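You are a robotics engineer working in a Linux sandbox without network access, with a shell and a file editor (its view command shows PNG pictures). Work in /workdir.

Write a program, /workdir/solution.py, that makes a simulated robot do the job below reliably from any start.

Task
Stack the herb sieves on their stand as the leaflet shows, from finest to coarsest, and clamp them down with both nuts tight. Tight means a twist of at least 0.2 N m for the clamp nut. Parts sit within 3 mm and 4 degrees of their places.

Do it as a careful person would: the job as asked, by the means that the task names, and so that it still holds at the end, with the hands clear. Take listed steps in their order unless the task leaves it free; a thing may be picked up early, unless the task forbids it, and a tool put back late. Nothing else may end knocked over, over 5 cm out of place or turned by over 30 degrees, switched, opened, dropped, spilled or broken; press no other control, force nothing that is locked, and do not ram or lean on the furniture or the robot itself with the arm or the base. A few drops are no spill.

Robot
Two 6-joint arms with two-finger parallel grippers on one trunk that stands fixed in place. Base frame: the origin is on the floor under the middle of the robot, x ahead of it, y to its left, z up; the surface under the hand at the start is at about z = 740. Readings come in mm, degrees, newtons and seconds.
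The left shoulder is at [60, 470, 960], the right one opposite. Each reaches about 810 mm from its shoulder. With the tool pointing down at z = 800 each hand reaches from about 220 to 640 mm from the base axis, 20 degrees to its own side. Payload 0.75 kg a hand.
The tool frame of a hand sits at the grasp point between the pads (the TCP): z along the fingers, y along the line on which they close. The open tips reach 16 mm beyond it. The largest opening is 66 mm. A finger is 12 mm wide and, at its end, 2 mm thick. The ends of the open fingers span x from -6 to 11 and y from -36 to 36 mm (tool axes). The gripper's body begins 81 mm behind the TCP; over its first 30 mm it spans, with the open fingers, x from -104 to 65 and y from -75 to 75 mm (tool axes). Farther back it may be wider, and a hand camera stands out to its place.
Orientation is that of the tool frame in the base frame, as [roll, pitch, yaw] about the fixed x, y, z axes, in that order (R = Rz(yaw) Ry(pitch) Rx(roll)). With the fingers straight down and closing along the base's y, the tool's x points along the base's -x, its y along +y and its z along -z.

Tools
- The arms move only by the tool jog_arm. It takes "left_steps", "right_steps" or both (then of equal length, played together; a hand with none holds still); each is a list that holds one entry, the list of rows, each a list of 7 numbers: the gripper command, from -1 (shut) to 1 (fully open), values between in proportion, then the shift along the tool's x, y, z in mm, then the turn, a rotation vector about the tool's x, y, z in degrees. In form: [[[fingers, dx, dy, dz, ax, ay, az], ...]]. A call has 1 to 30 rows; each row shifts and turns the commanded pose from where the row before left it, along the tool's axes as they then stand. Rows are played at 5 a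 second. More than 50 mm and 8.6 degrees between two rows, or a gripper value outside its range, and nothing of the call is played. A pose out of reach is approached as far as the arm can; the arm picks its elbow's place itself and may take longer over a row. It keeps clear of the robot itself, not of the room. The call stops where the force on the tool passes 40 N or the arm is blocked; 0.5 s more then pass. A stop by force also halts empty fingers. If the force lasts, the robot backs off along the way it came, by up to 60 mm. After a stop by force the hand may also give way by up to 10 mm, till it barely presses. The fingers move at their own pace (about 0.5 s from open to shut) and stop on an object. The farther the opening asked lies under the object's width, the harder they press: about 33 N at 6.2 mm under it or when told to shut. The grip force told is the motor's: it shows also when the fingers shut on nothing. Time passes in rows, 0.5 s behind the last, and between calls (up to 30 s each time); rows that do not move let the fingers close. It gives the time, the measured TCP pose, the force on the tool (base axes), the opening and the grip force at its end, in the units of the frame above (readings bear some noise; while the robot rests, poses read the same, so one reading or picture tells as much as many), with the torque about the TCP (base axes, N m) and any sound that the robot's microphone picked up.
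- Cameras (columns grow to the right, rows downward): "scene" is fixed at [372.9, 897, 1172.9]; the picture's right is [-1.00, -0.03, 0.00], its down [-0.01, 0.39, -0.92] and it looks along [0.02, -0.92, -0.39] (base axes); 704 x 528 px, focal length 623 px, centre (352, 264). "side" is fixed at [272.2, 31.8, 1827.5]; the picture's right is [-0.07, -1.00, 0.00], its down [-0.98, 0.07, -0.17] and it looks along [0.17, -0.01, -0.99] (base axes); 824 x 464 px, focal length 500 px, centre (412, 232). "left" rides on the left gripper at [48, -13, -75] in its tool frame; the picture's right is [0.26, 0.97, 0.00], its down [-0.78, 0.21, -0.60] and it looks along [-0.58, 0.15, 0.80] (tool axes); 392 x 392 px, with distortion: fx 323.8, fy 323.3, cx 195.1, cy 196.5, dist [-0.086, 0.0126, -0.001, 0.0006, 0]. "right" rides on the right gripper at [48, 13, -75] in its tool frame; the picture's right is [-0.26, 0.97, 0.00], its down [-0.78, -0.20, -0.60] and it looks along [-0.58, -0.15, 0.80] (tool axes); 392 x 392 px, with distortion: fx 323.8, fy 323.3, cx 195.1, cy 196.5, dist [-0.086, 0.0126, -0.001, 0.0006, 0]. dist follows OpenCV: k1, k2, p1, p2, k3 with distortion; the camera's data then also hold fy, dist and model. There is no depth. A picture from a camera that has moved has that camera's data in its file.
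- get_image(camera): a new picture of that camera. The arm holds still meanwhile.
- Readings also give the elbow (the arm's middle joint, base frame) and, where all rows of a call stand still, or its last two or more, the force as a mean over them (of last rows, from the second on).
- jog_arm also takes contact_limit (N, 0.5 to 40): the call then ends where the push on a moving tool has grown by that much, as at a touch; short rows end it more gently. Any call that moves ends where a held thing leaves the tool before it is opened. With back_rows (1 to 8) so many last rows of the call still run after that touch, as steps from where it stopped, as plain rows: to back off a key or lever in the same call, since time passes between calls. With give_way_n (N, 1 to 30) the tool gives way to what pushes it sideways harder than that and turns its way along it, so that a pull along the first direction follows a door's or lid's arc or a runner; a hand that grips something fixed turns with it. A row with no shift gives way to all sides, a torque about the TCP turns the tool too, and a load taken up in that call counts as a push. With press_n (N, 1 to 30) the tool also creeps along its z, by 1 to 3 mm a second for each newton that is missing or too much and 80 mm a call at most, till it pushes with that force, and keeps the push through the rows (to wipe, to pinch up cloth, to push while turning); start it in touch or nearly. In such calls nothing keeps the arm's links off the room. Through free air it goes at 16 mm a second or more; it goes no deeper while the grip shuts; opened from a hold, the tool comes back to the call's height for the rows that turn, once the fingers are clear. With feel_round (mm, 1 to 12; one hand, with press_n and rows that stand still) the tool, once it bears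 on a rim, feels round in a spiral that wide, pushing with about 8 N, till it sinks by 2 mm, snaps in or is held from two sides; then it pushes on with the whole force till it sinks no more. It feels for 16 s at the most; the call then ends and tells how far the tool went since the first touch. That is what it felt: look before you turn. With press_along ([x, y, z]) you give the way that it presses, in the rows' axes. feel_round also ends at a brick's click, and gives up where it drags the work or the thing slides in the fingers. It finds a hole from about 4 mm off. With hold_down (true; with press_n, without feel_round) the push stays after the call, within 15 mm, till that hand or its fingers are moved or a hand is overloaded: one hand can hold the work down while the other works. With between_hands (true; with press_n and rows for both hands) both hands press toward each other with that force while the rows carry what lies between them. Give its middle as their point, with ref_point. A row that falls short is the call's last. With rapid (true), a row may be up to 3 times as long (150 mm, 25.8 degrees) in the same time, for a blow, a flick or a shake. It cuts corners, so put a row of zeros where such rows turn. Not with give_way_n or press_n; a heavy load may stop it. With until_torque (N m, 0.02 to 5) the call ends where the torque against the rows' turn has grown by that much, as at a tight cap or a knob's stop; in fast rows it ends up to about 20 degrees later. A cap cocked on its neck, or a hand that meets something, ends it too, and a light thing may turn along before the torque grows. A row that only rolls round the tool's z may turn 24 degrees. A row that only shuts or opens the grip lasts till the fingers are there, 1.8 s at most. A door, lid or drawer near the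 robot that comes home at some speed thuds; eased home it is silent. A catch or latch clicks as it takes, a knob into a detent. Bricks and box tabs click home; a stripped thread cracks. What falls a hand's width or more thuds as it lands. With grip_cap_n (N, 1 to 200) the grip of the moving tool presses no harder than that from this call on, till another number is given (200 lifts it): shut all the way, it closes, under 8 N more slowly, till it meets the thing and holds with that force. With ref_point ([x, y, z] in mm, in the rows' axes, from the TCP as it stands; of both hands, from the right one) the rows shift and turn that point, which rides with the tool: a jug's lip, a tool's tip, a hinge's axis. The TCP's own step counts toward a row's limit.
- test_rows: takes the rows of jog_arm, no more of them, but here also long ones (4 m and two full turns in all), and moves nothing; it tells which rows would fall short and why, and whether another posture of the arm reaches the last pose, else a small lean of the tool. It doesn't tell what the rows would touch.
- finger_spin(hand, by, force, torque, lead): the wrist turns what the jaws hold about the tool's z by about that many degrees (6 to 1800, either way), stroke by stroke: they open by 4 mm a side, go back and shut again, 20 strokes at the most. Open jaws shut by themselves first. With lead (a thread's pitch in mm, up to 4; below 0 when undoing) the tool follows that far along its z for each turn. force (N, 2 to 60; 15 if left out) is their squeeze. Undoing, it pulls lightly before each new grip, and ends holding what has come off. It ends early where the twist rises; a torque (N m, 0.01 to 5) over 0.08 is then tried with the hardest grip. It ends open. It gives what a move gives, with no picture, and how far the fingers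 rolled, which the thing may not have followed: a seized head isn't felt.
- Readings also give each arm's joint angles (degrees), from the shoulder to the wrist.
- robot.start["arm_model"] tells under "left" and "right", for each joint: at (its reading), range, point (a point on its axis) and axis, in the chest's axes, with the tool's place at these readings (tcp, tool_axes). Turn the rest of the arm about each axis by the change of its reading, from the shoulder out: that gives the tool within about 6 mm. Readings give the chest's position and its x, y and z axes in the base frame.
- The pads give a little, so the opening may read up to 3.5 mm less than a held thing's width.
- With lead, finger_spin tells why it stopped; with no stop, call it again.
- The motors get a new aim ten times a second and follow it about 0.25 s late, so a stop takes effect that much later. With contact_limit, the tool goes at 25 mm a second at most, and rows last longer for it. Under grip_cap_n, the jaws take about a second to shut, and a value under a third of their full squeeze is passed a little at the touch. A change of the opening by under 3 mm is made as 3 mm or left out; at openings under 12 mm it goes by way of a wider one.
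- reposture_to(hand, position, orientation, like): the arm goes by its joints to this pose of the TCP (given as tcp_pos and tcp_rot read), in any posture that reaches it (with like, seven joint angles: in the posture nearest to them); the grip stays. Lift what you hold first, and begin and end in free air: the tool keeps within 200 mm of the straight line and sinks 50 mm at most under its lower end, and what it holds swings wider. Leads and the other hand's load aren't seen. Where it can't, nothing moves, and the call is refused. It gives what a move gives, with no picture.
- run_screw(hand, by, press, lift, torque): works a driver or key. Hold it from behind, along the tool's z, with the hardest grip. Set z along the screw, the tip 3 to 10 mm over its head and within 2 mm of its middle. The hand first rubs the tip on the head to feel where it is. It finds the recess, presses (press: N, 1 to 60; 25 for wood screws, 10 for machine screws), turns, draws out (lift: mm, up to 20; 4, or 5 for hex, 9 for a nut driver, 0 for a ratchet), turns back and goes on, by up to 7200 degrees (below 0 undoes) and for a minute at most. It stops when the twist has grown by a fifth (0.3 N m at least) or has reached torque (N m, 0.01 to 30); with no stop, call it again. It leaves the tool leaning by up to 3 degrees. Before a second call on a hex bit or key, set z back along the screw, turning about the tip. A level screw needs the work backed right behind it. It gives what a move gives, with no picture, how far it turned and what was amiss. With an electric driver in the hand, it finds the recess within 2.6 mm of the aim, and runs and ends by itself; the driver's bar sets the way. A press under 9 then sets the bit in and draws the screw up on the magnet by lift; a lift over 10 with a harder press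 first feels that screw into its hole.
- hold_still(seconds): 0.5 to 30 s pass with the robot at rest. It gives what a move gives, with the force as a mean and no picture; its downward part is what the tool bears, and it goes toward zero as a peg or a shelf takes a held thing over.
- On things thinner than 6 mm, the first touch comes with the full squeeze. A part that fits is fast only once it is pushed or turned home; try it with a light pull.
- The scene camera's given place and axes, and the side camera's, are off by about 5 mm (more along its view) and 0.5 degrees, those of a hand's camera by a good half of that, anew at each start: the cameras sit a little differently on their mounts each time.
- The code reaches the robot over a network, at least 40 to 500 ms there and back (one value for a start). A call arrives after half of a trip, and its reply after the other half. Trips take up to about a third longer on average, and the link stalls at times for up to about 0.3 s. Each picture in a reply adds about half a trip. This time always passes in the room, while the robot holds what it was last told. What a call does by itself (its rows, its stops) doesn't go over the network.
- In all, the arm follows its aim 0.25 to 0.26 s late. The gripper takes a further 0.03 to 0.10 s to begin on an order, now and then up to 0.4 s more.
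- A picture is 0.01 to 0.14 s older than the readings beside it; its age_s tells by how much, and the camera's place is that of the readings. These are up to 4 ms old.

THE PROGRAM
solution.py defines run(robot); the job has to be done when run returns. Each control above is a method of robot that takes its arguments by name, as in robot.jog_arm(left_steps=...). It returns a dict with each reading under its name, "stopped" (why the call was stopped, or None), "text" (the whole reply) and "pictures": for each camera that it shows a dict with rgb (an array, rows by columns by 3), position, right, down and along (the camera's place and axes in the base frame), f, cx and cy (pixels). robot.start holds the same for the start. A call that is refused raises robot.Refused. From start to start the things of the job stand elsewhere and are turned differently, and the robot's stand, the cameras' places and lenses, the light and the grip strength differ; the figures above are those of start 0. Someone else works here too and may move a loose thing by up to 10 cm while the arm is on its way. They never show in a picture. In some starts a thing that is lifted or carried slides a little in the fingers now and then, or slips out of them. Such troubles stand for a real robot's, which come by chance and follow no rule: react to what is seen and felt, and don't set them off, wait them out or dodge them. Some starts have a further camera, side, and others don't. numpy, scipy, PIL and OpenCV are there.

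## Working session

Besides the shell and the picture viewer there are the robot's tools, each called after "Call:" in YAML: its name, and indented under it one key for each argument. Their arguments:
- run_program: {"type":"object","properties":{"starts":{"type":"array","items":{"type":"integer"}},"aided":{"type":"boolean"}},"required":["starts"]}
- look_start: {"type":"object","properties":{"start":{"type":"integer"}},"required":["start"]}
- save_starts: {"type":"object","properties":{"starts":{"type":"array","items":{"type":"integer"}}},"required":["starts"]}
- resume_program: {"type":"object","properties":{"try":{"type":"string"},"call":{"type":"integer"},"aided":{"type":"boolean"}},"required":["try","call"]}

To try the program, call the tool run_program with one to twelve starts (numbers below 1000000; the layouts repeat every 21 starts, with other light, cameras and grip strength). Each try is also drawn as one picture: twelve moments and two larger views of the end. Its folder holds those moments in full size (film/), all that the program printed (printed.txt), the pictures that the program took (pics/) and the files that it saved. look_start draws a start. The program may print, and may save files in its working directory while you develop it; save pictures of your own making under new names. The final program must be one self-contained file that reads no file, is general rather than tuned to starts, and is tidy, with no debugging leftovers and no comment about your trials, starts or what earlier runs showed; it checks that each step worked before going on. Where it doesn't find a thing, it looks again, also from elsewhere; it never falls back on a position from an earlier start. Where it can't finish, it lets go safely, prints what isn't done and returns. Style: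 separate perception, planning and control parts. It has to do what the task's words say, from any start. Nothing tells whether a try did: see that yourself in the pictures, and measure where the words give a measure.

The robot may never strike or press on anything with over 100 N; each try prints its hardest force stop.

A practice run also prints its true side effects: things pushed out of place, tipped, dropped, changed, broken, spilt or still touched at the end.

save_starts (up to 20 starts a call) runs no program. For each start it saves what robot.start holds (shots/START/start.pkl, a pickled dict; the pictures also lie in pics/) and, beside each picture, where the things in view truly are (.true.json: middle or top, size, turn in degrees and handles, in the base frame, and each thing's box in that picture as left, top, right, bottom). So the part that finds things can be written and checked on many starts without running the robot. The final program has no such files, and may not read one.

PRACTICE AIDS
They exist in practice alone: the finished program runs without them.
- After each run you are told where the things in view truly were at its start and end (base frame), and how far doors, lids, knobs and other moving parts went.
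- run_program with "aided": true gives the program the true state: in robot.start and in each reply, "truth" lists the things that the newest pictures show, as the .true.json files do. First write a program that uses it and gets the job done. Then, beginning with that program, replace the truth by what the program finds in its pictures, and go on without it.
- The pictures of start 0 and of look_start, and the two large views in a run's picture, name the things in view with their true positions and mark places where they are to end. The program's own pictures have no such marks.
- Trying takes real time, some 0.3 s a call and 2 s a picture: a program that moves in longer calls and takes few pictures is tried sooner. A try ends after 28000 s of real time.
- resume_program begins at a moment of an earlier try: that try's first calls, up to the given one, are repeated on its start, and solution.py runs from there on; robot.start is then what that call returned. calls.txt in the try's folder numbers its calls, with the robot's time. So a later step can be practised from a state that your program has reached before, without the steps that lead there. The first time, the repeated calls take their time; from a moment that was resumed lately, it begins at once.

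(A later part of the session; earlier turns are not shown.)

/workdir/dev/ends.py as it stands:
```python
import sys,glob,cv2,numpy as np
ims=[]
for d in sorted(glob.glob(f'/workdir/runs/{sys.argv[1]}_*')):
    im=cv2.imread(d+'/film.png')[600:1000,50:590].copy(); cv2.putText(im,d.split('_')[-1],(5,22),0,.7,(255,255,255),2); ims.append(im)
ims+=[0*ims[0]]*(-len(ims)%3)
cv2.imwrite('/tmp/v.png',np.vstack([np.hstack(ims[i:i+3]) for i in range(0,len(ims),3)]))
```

View /tmp/v.png

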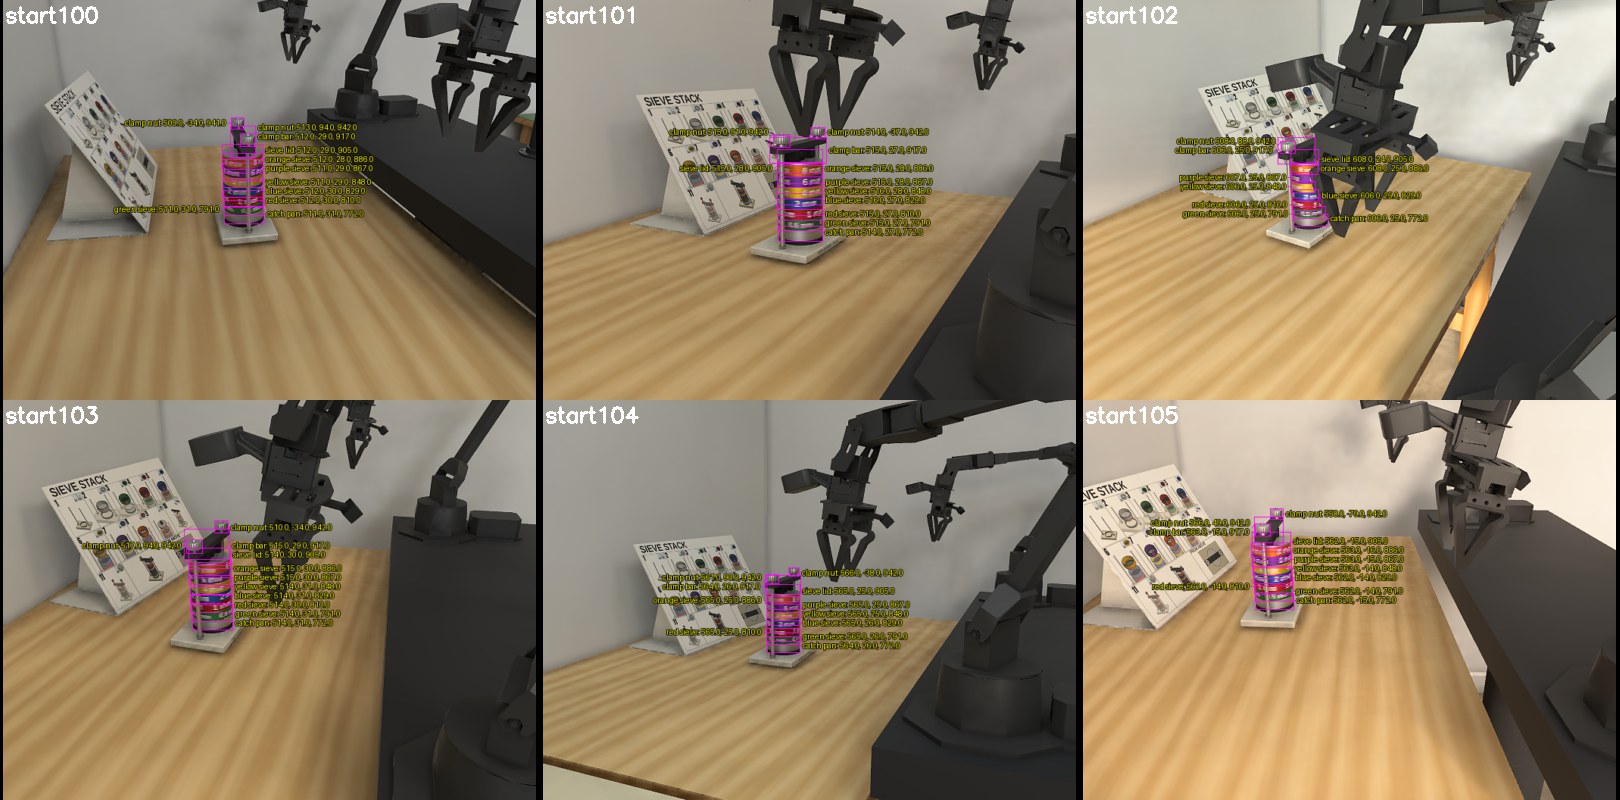

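Call:
run_program:
  starts: [106,107,108,109,110,111,112,113]

```text
start 106: the program ran to its end; ended at 1276 s after 830 calls; force stops 0; side effects: none; picture: runs/039_start106/film.png
truly, at the start (base frame, mm): catch pan middle [348.0, -248.0, 753.0], turned -172.0 degrees; green sieve middle [355.0, 24.0, 753.0], turned -48.0 degrees; red sieve middle [337.0, 168.0, 753.0], turned -49.0 degrees; blue sieve middle [650.0, -183.0, 753.0], turned -166.0 degrees; yellow sieve middle [727.0, 233.0, 753.0], turned 84.0 degrees; purple sieve middle [621.0, 154.0, 753.0], turned -174.0 degrees; orange sieve middle [349.0, -382.0, 753.0], turned -34.0 degrees; sieve lid middle [626.0, -299.0, 753.0], turned -92.0 degrees; clamp bar middle [372.0, -132.0, 755.0], turned 155.0 degrees; clamp nut middle [515.0, 354.0, 749.0], turned -29.0 degrees; clamp nut middle [572.0, -428.0, 749.0], turned -87.0 degrees; sieve stand middle [570.0, -20.0, 847.0], turned -90.0 degrees
truly, at the end (base frame, mm): catch pan middle [559.0, -14.0, 772.0], turned -120.0 degrees; green sieve middle [560.0, -15.0, 791.0], turned -110.0 degrees; red sieve middle [560.0, -15.0, 810.0], turned -60.0 degrees; blue sieve middle [560.0, -15.0, 829.0], turned -162.0 degrees; yellow sieve middle [560.0, -14.0, 848.0], turned 88.0 degrees; purple sieve middle [560.0, -15.0, 867.0], turned -168.0 degrees; orange sieve middle [561.0, -16.0, 886.0], turned 54.0 degrees; sieve lid middle [561.0, -15.0, 905.0], turned -41.0 degrees; clamp bar middle [559.0, -16.0, 917.0], turned 90.0 degrees; clamp nut middle [559.0, 49.0, 942.0], turned -150.0 degrees; clamp nut middle [559.0, -79.0, 942.0], turned -21.0 degrees
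The sieves are stacked and clamped.

start 107: the program ran to its end; ended at 1684 s after 949 calls; force stops 0; side effects: none; picture: runs/039_start107/film.png
truly, at the start (base frame, mm): catch pan middle [324.0, -124.0, 753.0], turned -150.0 degrees; green sieve middle [320.0, 238.0, 753.0], turned 168.0 degrees; red sieve middle [412.0, 426.0, 753.0], turned 42.0 degrees; blue sieve middle [434.0, -393.0, 753.0], turned 66.0 degrees; yellow sieve middle [641.0, 330.0, 753.0], turned -109.0 degrees; purple sieve middle [674.0, 194.0, 753.0], turned -169.0 degrees; orange sieve middle [321.0, 56.0, 753.0], turned 58.0 degrees; sieve lid middle [591.0, -227.0, 753.0], turned 108.0 degrees; clamp bar middle [420.0, 71.0, 755.0], turned -88.0 degrees; clamp nut middle [523.0, 320.0, 749.0], turned -60.0 degrees; clamp nut middle [610.0, 84.0, 749.0], turned 88.0 degrees; sieve stand middle [520.0, 80.0, 847.0], turned -90.0 degrees
truly, at the end (base frame, mm): catch pan middle [511.0, 76.0, 772.0], turned -108.0 degrees; green sieve middle [511.0, 76.0, 791.0], turned 94.0 degrees; red sieve middle [511.0, 75.0, 810.0], turned -25.0 degrees; blue sieve middle [511.0, 75.0, 829.0], turned 145.0 degrees; yellow sieve middle [512.0, 76.0, 848.0], turned -132.0 degrees; purple sieve middle [512.0, 75.0, 867.0], turned -161.0 degrees; orange sieve middle [512.0, 75.0, 886.0], turned 36.0 degrees; sieve lid middle [512.0, 75.0, 905.0], turned 142.0 degrees; clamp bar middle [512.0, 75.0, 917.0], turned -92.0 degrees; clamp nut middle [513.0, 140.0, 942.0], turned -52.0 degrees; clamp nut middle [509.0, 12.0, 941.0], turned 25.0 degrees
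Trying again, because the nut has moved.
The sieves are stacked and clamped.

start 108: the program ran to its end; ended at 1306 s after 849 calls; force stops 0; side effects: none; picture: runs/039_start108/film.png
truly, at the start (base frame, mm): catch pan middle [268.0, -20.0, 753.0], turned 38.0 degrees; green sieve middle [448.0, 277.0, 753.0], turned -3.0 degrees; red sieve middle [406.0, 509.0, 753.0], turned 54.0 degrees; blue sieve middle [427.0, -260.0, 753.0], turned 122.0 degrees; yellow sieve middle [600.0, 322.0, 753.0], turned 144.0 degrees; purple sieve middle [577.0, 193.0, 753.0], turned 126.0 degrees; orange sieve middle [558.0, -143.0, 753.0], turned 123.0 degrees; sieve lid middle [583.0, -400.0, 753.0], turned -37.0 degrees; clamp bar middle [411.0, 57.0, 755.0], turned -103.0 degrees; clamp nut middle [372.0, 287.0, 749.0], turned 84.0 degrees; clamp nut middle [284.0, -270.0, 749.0], turned 71.0 degrees; sieve stand middle [520.0, 30.0, 847.0], turned -90.0 degrees
truly, at the end (base frame, mm): catch pan middle [513.0, 29.0, 772.0], turned 56.0 degrees; green sieve middle [513.0, 28.0, 791.0], turned -42.0 degrees; red sieve middle [512.0, 28.0, 810.0], turned -44.0 degrees; blue sieve middle [512.0, 28.0, 829.0], turned 179.0 degrees; yellow sieve middle [512.0, 28.0, 848.0], turned 75.0 degrees; purple sieve middle [513.0, 29.0, 867.0], turned 78.0 degrees; orange sieve middle [513.0, 29.0, 886.0], turned 149.0 degrees; sieve lid middle [513.0, 29.0, 905.0], turned 22.0 degrees; clamp bar middle [513.0, 28.0, 917.0], turned -91.0 degrees; clamp nut middle [513.0, 93.0, 942.0], turned -76.0 degrees; clamp nut middle [510.0, -35.0, 942.0], turned 162.0 degrees
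Trying again, because a move was stopped: stopped in row 7 (left hand): the held thing left the tool; the commanded pose is now the measured one.
The sieves are stacked and clamped.

start 109: the program ran to its end; ended at 1282 s after 841 calls; force stops 0; side effects: none; picture: runs/039_start109/film.png
truly, at the start (base frame, mm): catch pan middle [392.0, -332.0, 753.0], turned 104.0 degrees; green sieve middle [328.0, 108.0, 753.0], turned 91.0 degrees; red sieve middle [472.0, 303.0, 753.0], turned 167.0 degrees; blue sieve middle [658.0, -319.0, 753.0], turned 37.0 degrees; yellow sieve middle [567.0, 466.0, 753.0], turned -156.0 degrees; purple sieve middle [697.0, 202.0, 753.0], turned 13.0 degrees; orange sieve middle [385.0, -181.0, 753.0], turned 7.0 degrees; sieve lid middle [609.0, -168.0, 753.0], turned 68.0 degrees; clamp bar middle [377.0, -43.0, 755.0], turned 138.0 degrees; clamp nut middle [559.0, 245.0, 749.0], turned 82.0 degrees; clamp nut middle [527.0, -324.0, 749.0], turned -99.0 degrees; sieve stand middle [570.0, 30.0, 847.0], turned -90.0 degrees
truly, at the end (base frame, mm): catch pan middle [562.0, 29.0, 772.0], turned 172.0 degrees; green sieve middle [562.0, 28.0, 791.0], turned 56.0 degrees; red sieve middle [563.0, 28.0, 810.0], turned 101.0 degrees; blue sieve middle [563.0, 28.0, 829.0], turned 56.0 degrees; yellow sieve middle [563.0, 28.0, 848.0], turned 118.0 degrees; purple sieve middle [563.0, 28.0, 867.0], turned 21.0 degrees; orange sieve middle [562.0, 28.0, 886.0], turned 35.0 degrees; sieve lid middle [563.0, 28.0, 905.0], turned 112.0 degrees; clamp bar middle [563.0, 29.0, 917.0], turned 91.0 degrees; clamp nut middle [560.0, 92.0, 942.0], turned -42.0 degrees; clamp nut middle [564.0, -36.0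, 942.0], turned -44.0 degrees
The sieves are stacked and clamped.

start 110: the program ran to its end; ended at 1640 s after 949 calls; force stops 0; side effects: none; picture: runs/039_start110/film.png
truly, at the start (base frame, mm): catch pan middle [405.0, -459.0, 753.0], turned -168.0 degrees; green sieve middle [387.0, -208.0, 753.0], turned -124.0 degrees; red sieve middle [446.0, 275.0, 753.0], turned -71.0 degrees; blue sieve middle [620.0, -418.0, 753.0], turned 175.0 degrees; yellow sieve middle [479.0, 121.0, 753.0], turned 179.0 degrees; purple sieve middle [536.0, -8.0, 753.0], turned -114.0 degrees; orange sieve middle [360.0, -335.0, 753.0], turned 150.0 degrees; sieve lid middle [493.0, -578.0, 753.0], turned -89.0 degrees; clamp bar middle [653.0, -165.0, 755.0], turned -103.0 degrees; clamp nut middle [386.0, 4.0, 749.0], turned -66.0 degrees; clamp nut middle [618.0, -292.0, 749.0], turned -114.0 degrees; sieve stand middle [520.0, -170.0, 847.0], turned -90.0 degrees
truly, at the end (base frame, mm): catch pan middle [512.0, -159.0, 772.0], turned -78.0 degrees; green sieve middle [512.0, -159.0, 791.0], turned -64.0 degrees; red sieve middle [513.0, -159.0, 810.0], turned -163.0 degrees; blue sieve middle [513.0, -159.0, 829.0], turned -113.0 degrees; yellow sieve middle [512.0, -159.0, 848.0], turned -172.0 degrees; purple sieve middle [512.0, -159.0, 867.0], turned 56.0 degrees; orange sieve middle [512.0, -158.0, 886.0], turned -127.0 degrees; sieve lid middle [512.0, -158.0, 905.0], turned -7.0 degrees; clamp bar middle [513.0, -160.0, 917.0], turned -89.0 degrees; clamp nut middle [511.0, -95.0, 942.0], turned 133.0 degrees; clamp nut middle [513.0, -223.0, 942.0], turned -77.0 degrees; sieve stand middle [512.0, -159.0, 847.0],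 turned -89.0 degrees; cooling coil middle [340.0, 750.0, 793.0], turned -90.0 degrees; tall tripod middle [535.0, 665.0, 789.0], turned -90.0 degrees; parts block middle [340.0, 750.0, 750.0], turned -90.0 degrees
Trying again, because the purple has moved.
The sieves are stacked and clamped.

start 111: the program ran to its end; ended at 1576 s after 940 calls; force stops 0; side effects: none; picture: runs/039_start111/film.png
truly, at the start (base frame, mm): catch pan middle [670.0, -123.0, 753.0], turned 94.0 degrees; green sieve middle [489.0, -18.0, 753.0], turned 100.0 degrees; red sieve middle [374.0, 161.0, 753.0], turned -52.0 degrees; blue sieve middle [594.0, -368.0, 753.0], turned -60.0 degrees; yellow sieve middle [650.0, 98.0, 753.0], turned -161.0 degrees; purple sieve middle [342.0, -50.0, 753.0], turned 20.0 degrees; orange sieve middle [382.0, -326.0, 753.0], turned -83.0 degrees; sieve lid middle [385.0, -481.0, 753.0], turned 159.0 degrees; clamp bar middle [362.0, -201.0, 755.0], turned -177.0 degrees; clamp nut middle [569.0, -30.0, 749.0], turned 24.0 degrees; clamp nut middle [305.0, -146.0, 749.0], turned 64.0 degrees; sieve stand middle [520.0, -170.0, 847.0], turned -90.0 degrees
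truly, at the end (base frame, mm): catch pan middle [510.0, -164.0, 772.0], turned 91.0 degrees; green sieve middle [510.0, -165.0, 791.0], turned 89.0 degrees; red sieve middle [509.0, -165.0, 810.0], turned -39.0 degrees; blue sieve middle [510.0, -164.0, 829.0], turned 23.0 degrees; yellow sieve middle [510.0, -164.0, 848.0], turned -143.0 degrees; purple sieve middle [510.0, -164.0, 867.0], turned 106.0 degrees; orange sieve middle [511.0, -164.0, 886.0], turned -11.0 degrees; sieve lid middle [511.0, -164.0, 905.0], turned -86.0 degrees; clamp bar middle [510.0, -164.0, 917.0], turned -86.0 degrees; clamp nut middle [505.0, -100.0, 942.0], turned -153.0 degrees; clamp nut middle [514.0, -227.0, 942.0], turned 46.0 degrees; sieve stand middle [509.0, -163.0, 847.0], turned -86.0 degrees; cooling coil middle [340.0, 750.0, 793.0], turned -90.0 degrees; tall tripod middle [535.0, 665.0, 789.0], turned -90.0 degrees; parts block middle [340.0, 750.0, 750.0], turned -90.0 degrees
Trying again, because the bar has moved.
Trying again, because the bar has moved.
Trying again, because the bar has moved.
The sieves are stacked and clamped.

start 112: the program ran to its end; ended at 1514 s after 785 calls; force stops 0; side effects: none; picture: runs/039_start112/film.png
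truly, at the start (base frame, mm): catch pan middle [572.0, -371.0, 753.0], turned -171.0 degrees; green sieve middle [479.0, 224.0, 753.0], turned 90.0 degrees; red sieve middle [540.0, 330.0, 753.0], turned -13.0 degrees; blue sieve middle [540.0, -115.0, 753.0], turned 14.0 degrees; yellow sieve middle [360.0, 411.0, 753.0], turned -125.0 degrees; purple sieve middle [638.0, 201.0, 753.0], turned 110.0 degrees; orange sieve middle [361.0, 143.0, 753.0], turned 14.0 degrees; sieve lid middle [541.0, -249.0, 753.0], turned -62.0 degrees; clamp bar middle [406.0, -150.0, 755.0], turned -75.0 degrees; clamp nut middle [376.0, 233.0, 749.0], turned 159.0 degrees; clamp nut middle [456.0, -400.0, 749.0], turned -156.0 degrees; sieve stand middle [520.0, 30.0, 847.0], turned -90.0 degrees
truly, at the end (base frame, mm): catch pan middle [515.0, 31.0, 772.0], turned -98.0 degrees; green sieve middle [515.0, 31.0, 791.0], turned 28.0 degrees; red sieve middle [515.0, 31.0, 810.0], turned -89.0 degrees; blue sieve middle [515.0, 31.0, 829.0], turned 1.0 degrees; yellow sieve middle [516.0, 32.0, 848.0], turned 153.0 degrees; purple sieve middle [516.0, 32.0, 867.0], turned 100.0 degrees; orange sieve middle [516.0, 31.0, 886.0], turned 48.0 degrees; sieve lid middle [516.0, 32.0, 905.0], turned -22.0 degrees; clamp bar middle [516.0, 30.0, 917.0], turned -93.0 degrees; clamp nut middle [518.0, 95.0, 942.0], turned -5.0 degrees; clamp nut middle [512.0, -33.0, 942.0], turned -158.0 degrees
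Trying again, because the nut has moved.
The sieves are stacked and clamped.

start 113: the program ran to its end; ended at 1305 s after 828 calls; force stops 0; side effects: none; picture: runs/039_start113/film.png
truly, at the start (base frame, mm): catch pan middle [321.0, -317.0, 753.0], turned -161.0 degrees; green sieve middle [728.0, 235.0, 753.0], turned 160.0 degrees; red sieve middle [357.0, 344.0, 753.0], turned 143.0 degrees; blue sieve middle [636.0, -156.0, 753.0], turned 99.0 degrees; yellow sieve middle [367.0, 197.0, 753.0], turned 75.0 degrees; purple sieve middle [588.0, 139.0, 753.0], turned -57.0 degrees; orange sieve middle [466.0, -247.0, 753.0], turned -46.0 degrees; sieve lid middle [631.0, -310.0, 753.0], turned 54.0 degrees; clamp bar middle [416.0, -92.0, 755.0], turned 77.0 degrees; clamp nut middle [405.0, 91.0, 749.0], turned -177.0 degrees; clamp nut middle [524.0, -423.0, 749.0], turned 25.0 degrees; sieve stand middle [520.0, -70.0, 847.0], turned -90.0 degrees
truly, at the end (base frame, mm): catch pan middle [511.0, -64.0, 772.0], turned -89.0 degrees; green sieve middle [511.0, -63.0, 791.0], turned 162.0 degrees; red sieve middle [511.0, -64.0, 810.0], turned 64.0 degrees; blue sieve middle [511.0, -65.0, 829.0], turned 82.0 degrees; yellow sieve middle [511.0, -64.0, 848.0], turned 17.0 degrees; purple sieve middle [511.0, -65.0, 867.0], turned -39.0 degrees; orange sieve middle [510.0, -64.0, 886.0], turned 22.0 degrees; sieve lid middle [510.0, -64.0, 905.0], turned 96.0 degrees; clamp bar middle [511.0, -64.0, 917.0], turned 88.0 degrees; clamp nut middle [512.0, 0.0, 942.0], turned 91.0 degrees; clamp nut middle [509.0, -128.0, 942.0], turned 43.0 degrees
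The sieves are stacked and clamped.
```

```bash
cd /workdir; python3 dev/ends.py 039; cp /tmp/v.png /tmp/v2.png; ls runs/039_start111/pics | grep png | sed -n 20,75p | tr '\n' ' '; sed -n 40,135p runs/039_start111/calls.txt | awk '{printf "%s%s ", $1, ($4=="get_image"?"P":"")}'; python3 - <<'E'
import glob,cv2,numpy as np
fs=sorted(glob.glob('/workdir/runs/039_start111/pics/*.png')); fs=[f for f in fs if 'left' in f or 'right' in f][28:56]
ims=[]
for f in fs:
    im=cv2.resize(cv2.imread(f),(224,224),interpolation=cv2.INTER_AREA); cv2.putText(im,f.split('/')[-1][:-4],(3,14),0,.5,(255,255,255),1); ims.append(im)
cv2.imwrite('/tmp/v.png',np.vstack([np.hstack(ims[i:i+7]) for i in range(0,28,7)]))
E
```

```text
028_right.png 031_left.png 033_left.png 036_left.png 038_left.png 041_left.png 045_right.png 047_right.png 050_right.png 054_right.png 057_right.png 062_right.png 065_right.png 075_right.png 086_right.png 089_right.png 100_right.png 111_right.png 116_right.png 127_right.png 136_left.png 139_left.png 148_left.png 158_left.png 163_right.png 165_right.png 167_left.png 170_right.png 172_right.png 174_left.png 176_right.png 178_right.png 181_right.png 183_left.png 185_right.png 191_left.png 192_right.png 207_left.png 208_right.png 214_left.png 215_right.png 225_left.png 226_right.png 229_right.png 241_left.png 246_right.png 247_left.png 250_right.png 251_left.png 253_right.png 254_left.png 256_right.png 257_left.png 260_right.png 261_left.png 267_right.png 40 41P 42 43 44P 45 46 47P 48 49 50P 51 52 53P 54 55 56 57 58 59 60 61P 62 63 64 65 66 67 68 69P 70 71 72P 73 74 75 76 77 78 79 80 81P 82 83 84 85 86 87 88 89 90P 91 92 93 94P 95 96 97 98 99 100 101 102 103 104P 105 106 107 108 109 110 111P 112 113 114P 115 116 117 118 119 120 121 122P 123 124 125 126 127 128 129 130 131P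 132 133 134 135P 
```

View /tmp/v.png

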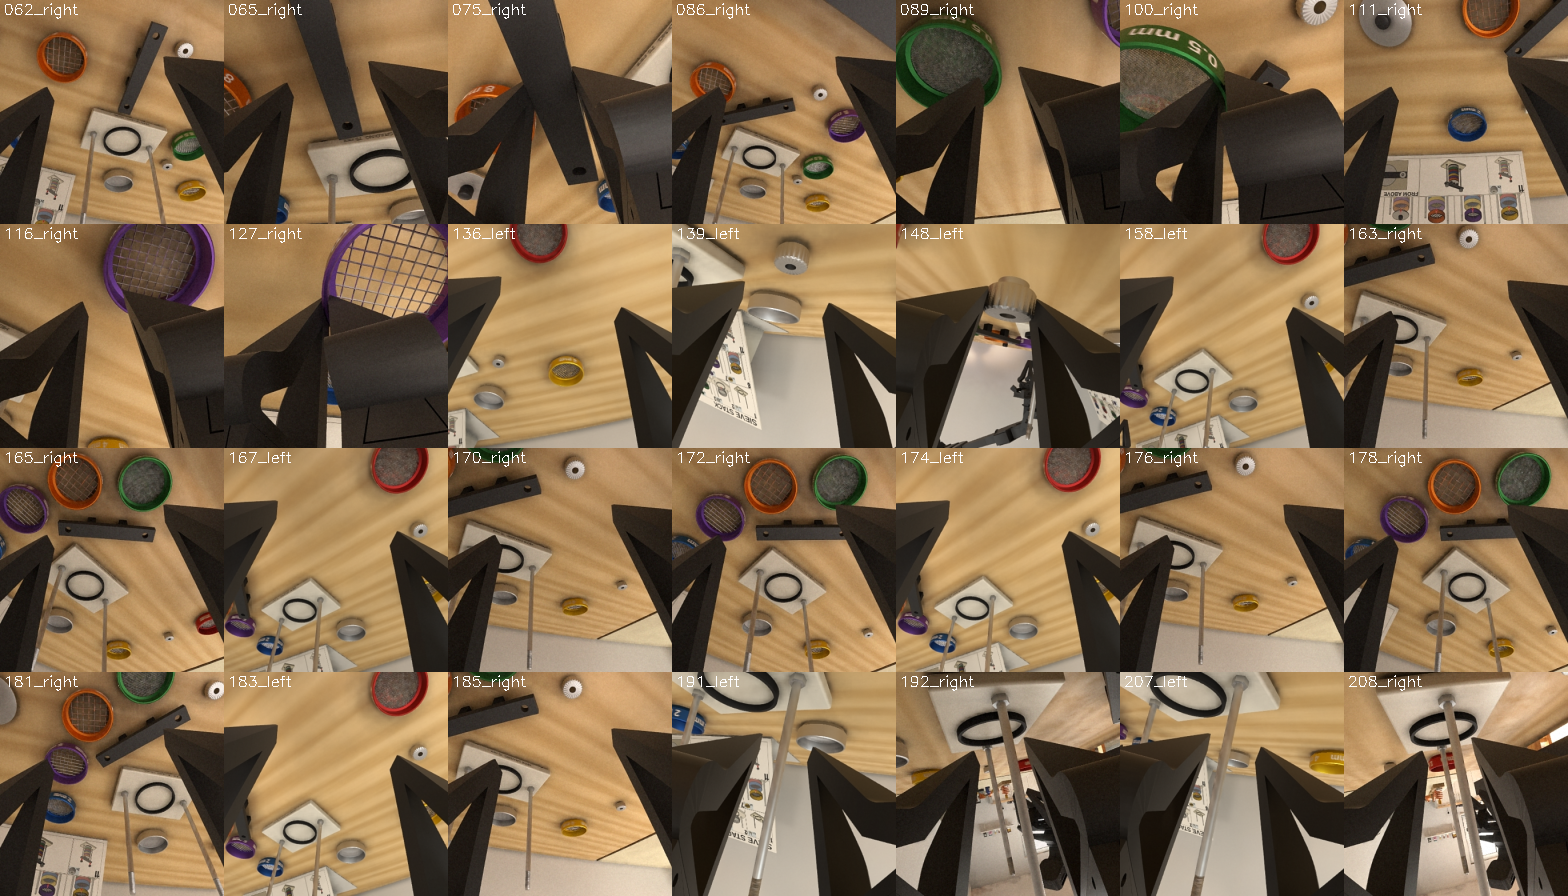

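View /tmp/v2.png

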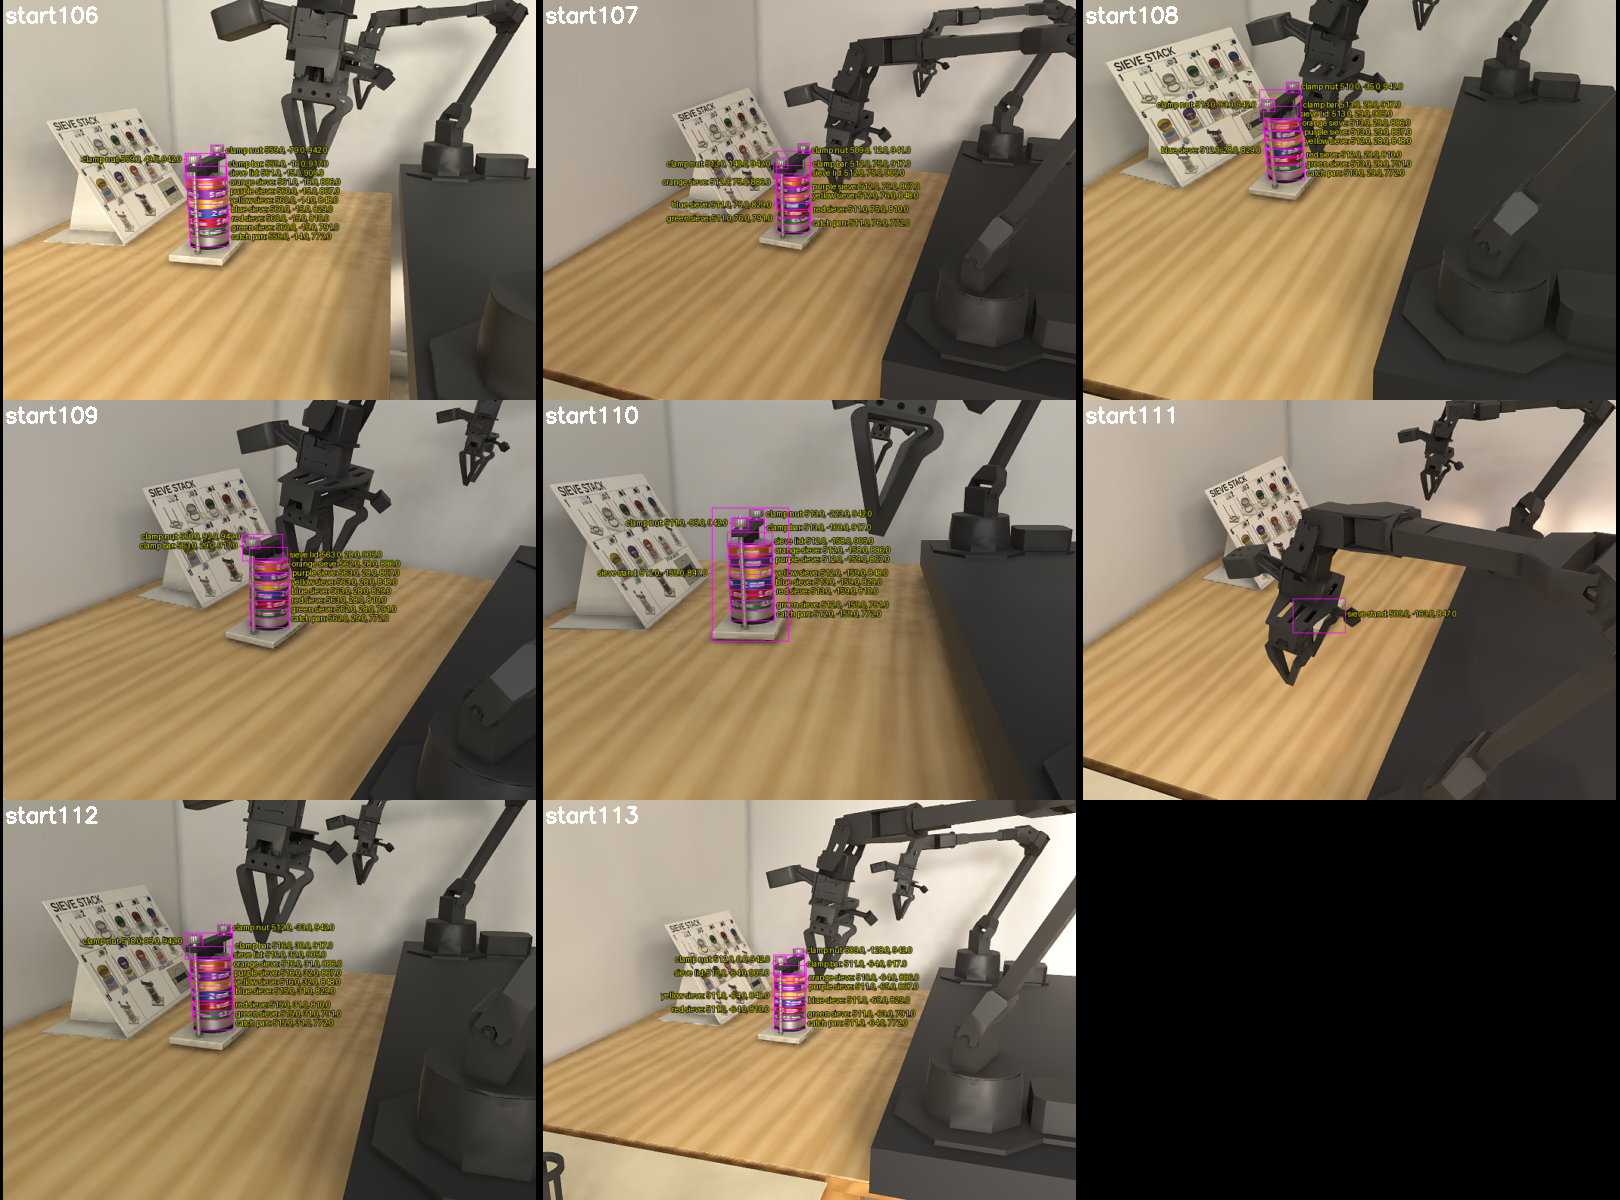

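```bash
cd /workdir && cmp solution.py dev/final_v1.txt && echo "same as tested final" && wc -l solution.py && python3 -m py_compile solution.py && echo compiles && grep -nE "open\(|pickle|truth|imwrite|np\.save|\.json|start [0-9]|run [0-9]|trial|debug|TODO" solution.py; ls
```

```text
same as tested final
2327 solution.py
compiles
539:def seek(sightings, slacks, width, scatter=1.0, trials=300):
556:    steps = np.random.default_rng(0).normal(size=(trials, len(start))) * np.linspace(0, 1.5 * scatter, trials)[:, None]
688:        trial = guess @ turn(2, yaw)
689:        trial[:3, 3] = transform(camera, middle / scale)
691:        for _, pixels, normals, colour in Sighting(view, shape, [trial]).outline():
697:            best_score, best = score.max(), trial
1694:def on_trial(thing, move):
2062:            with on_trial(thing, move):
2084:        with on_trial(thing, move):
__pycache__
dev
pics
runs
shots
solution.py
src
src_v1
src_v2
src_v3
src_v4
src_v5
start0
v
```

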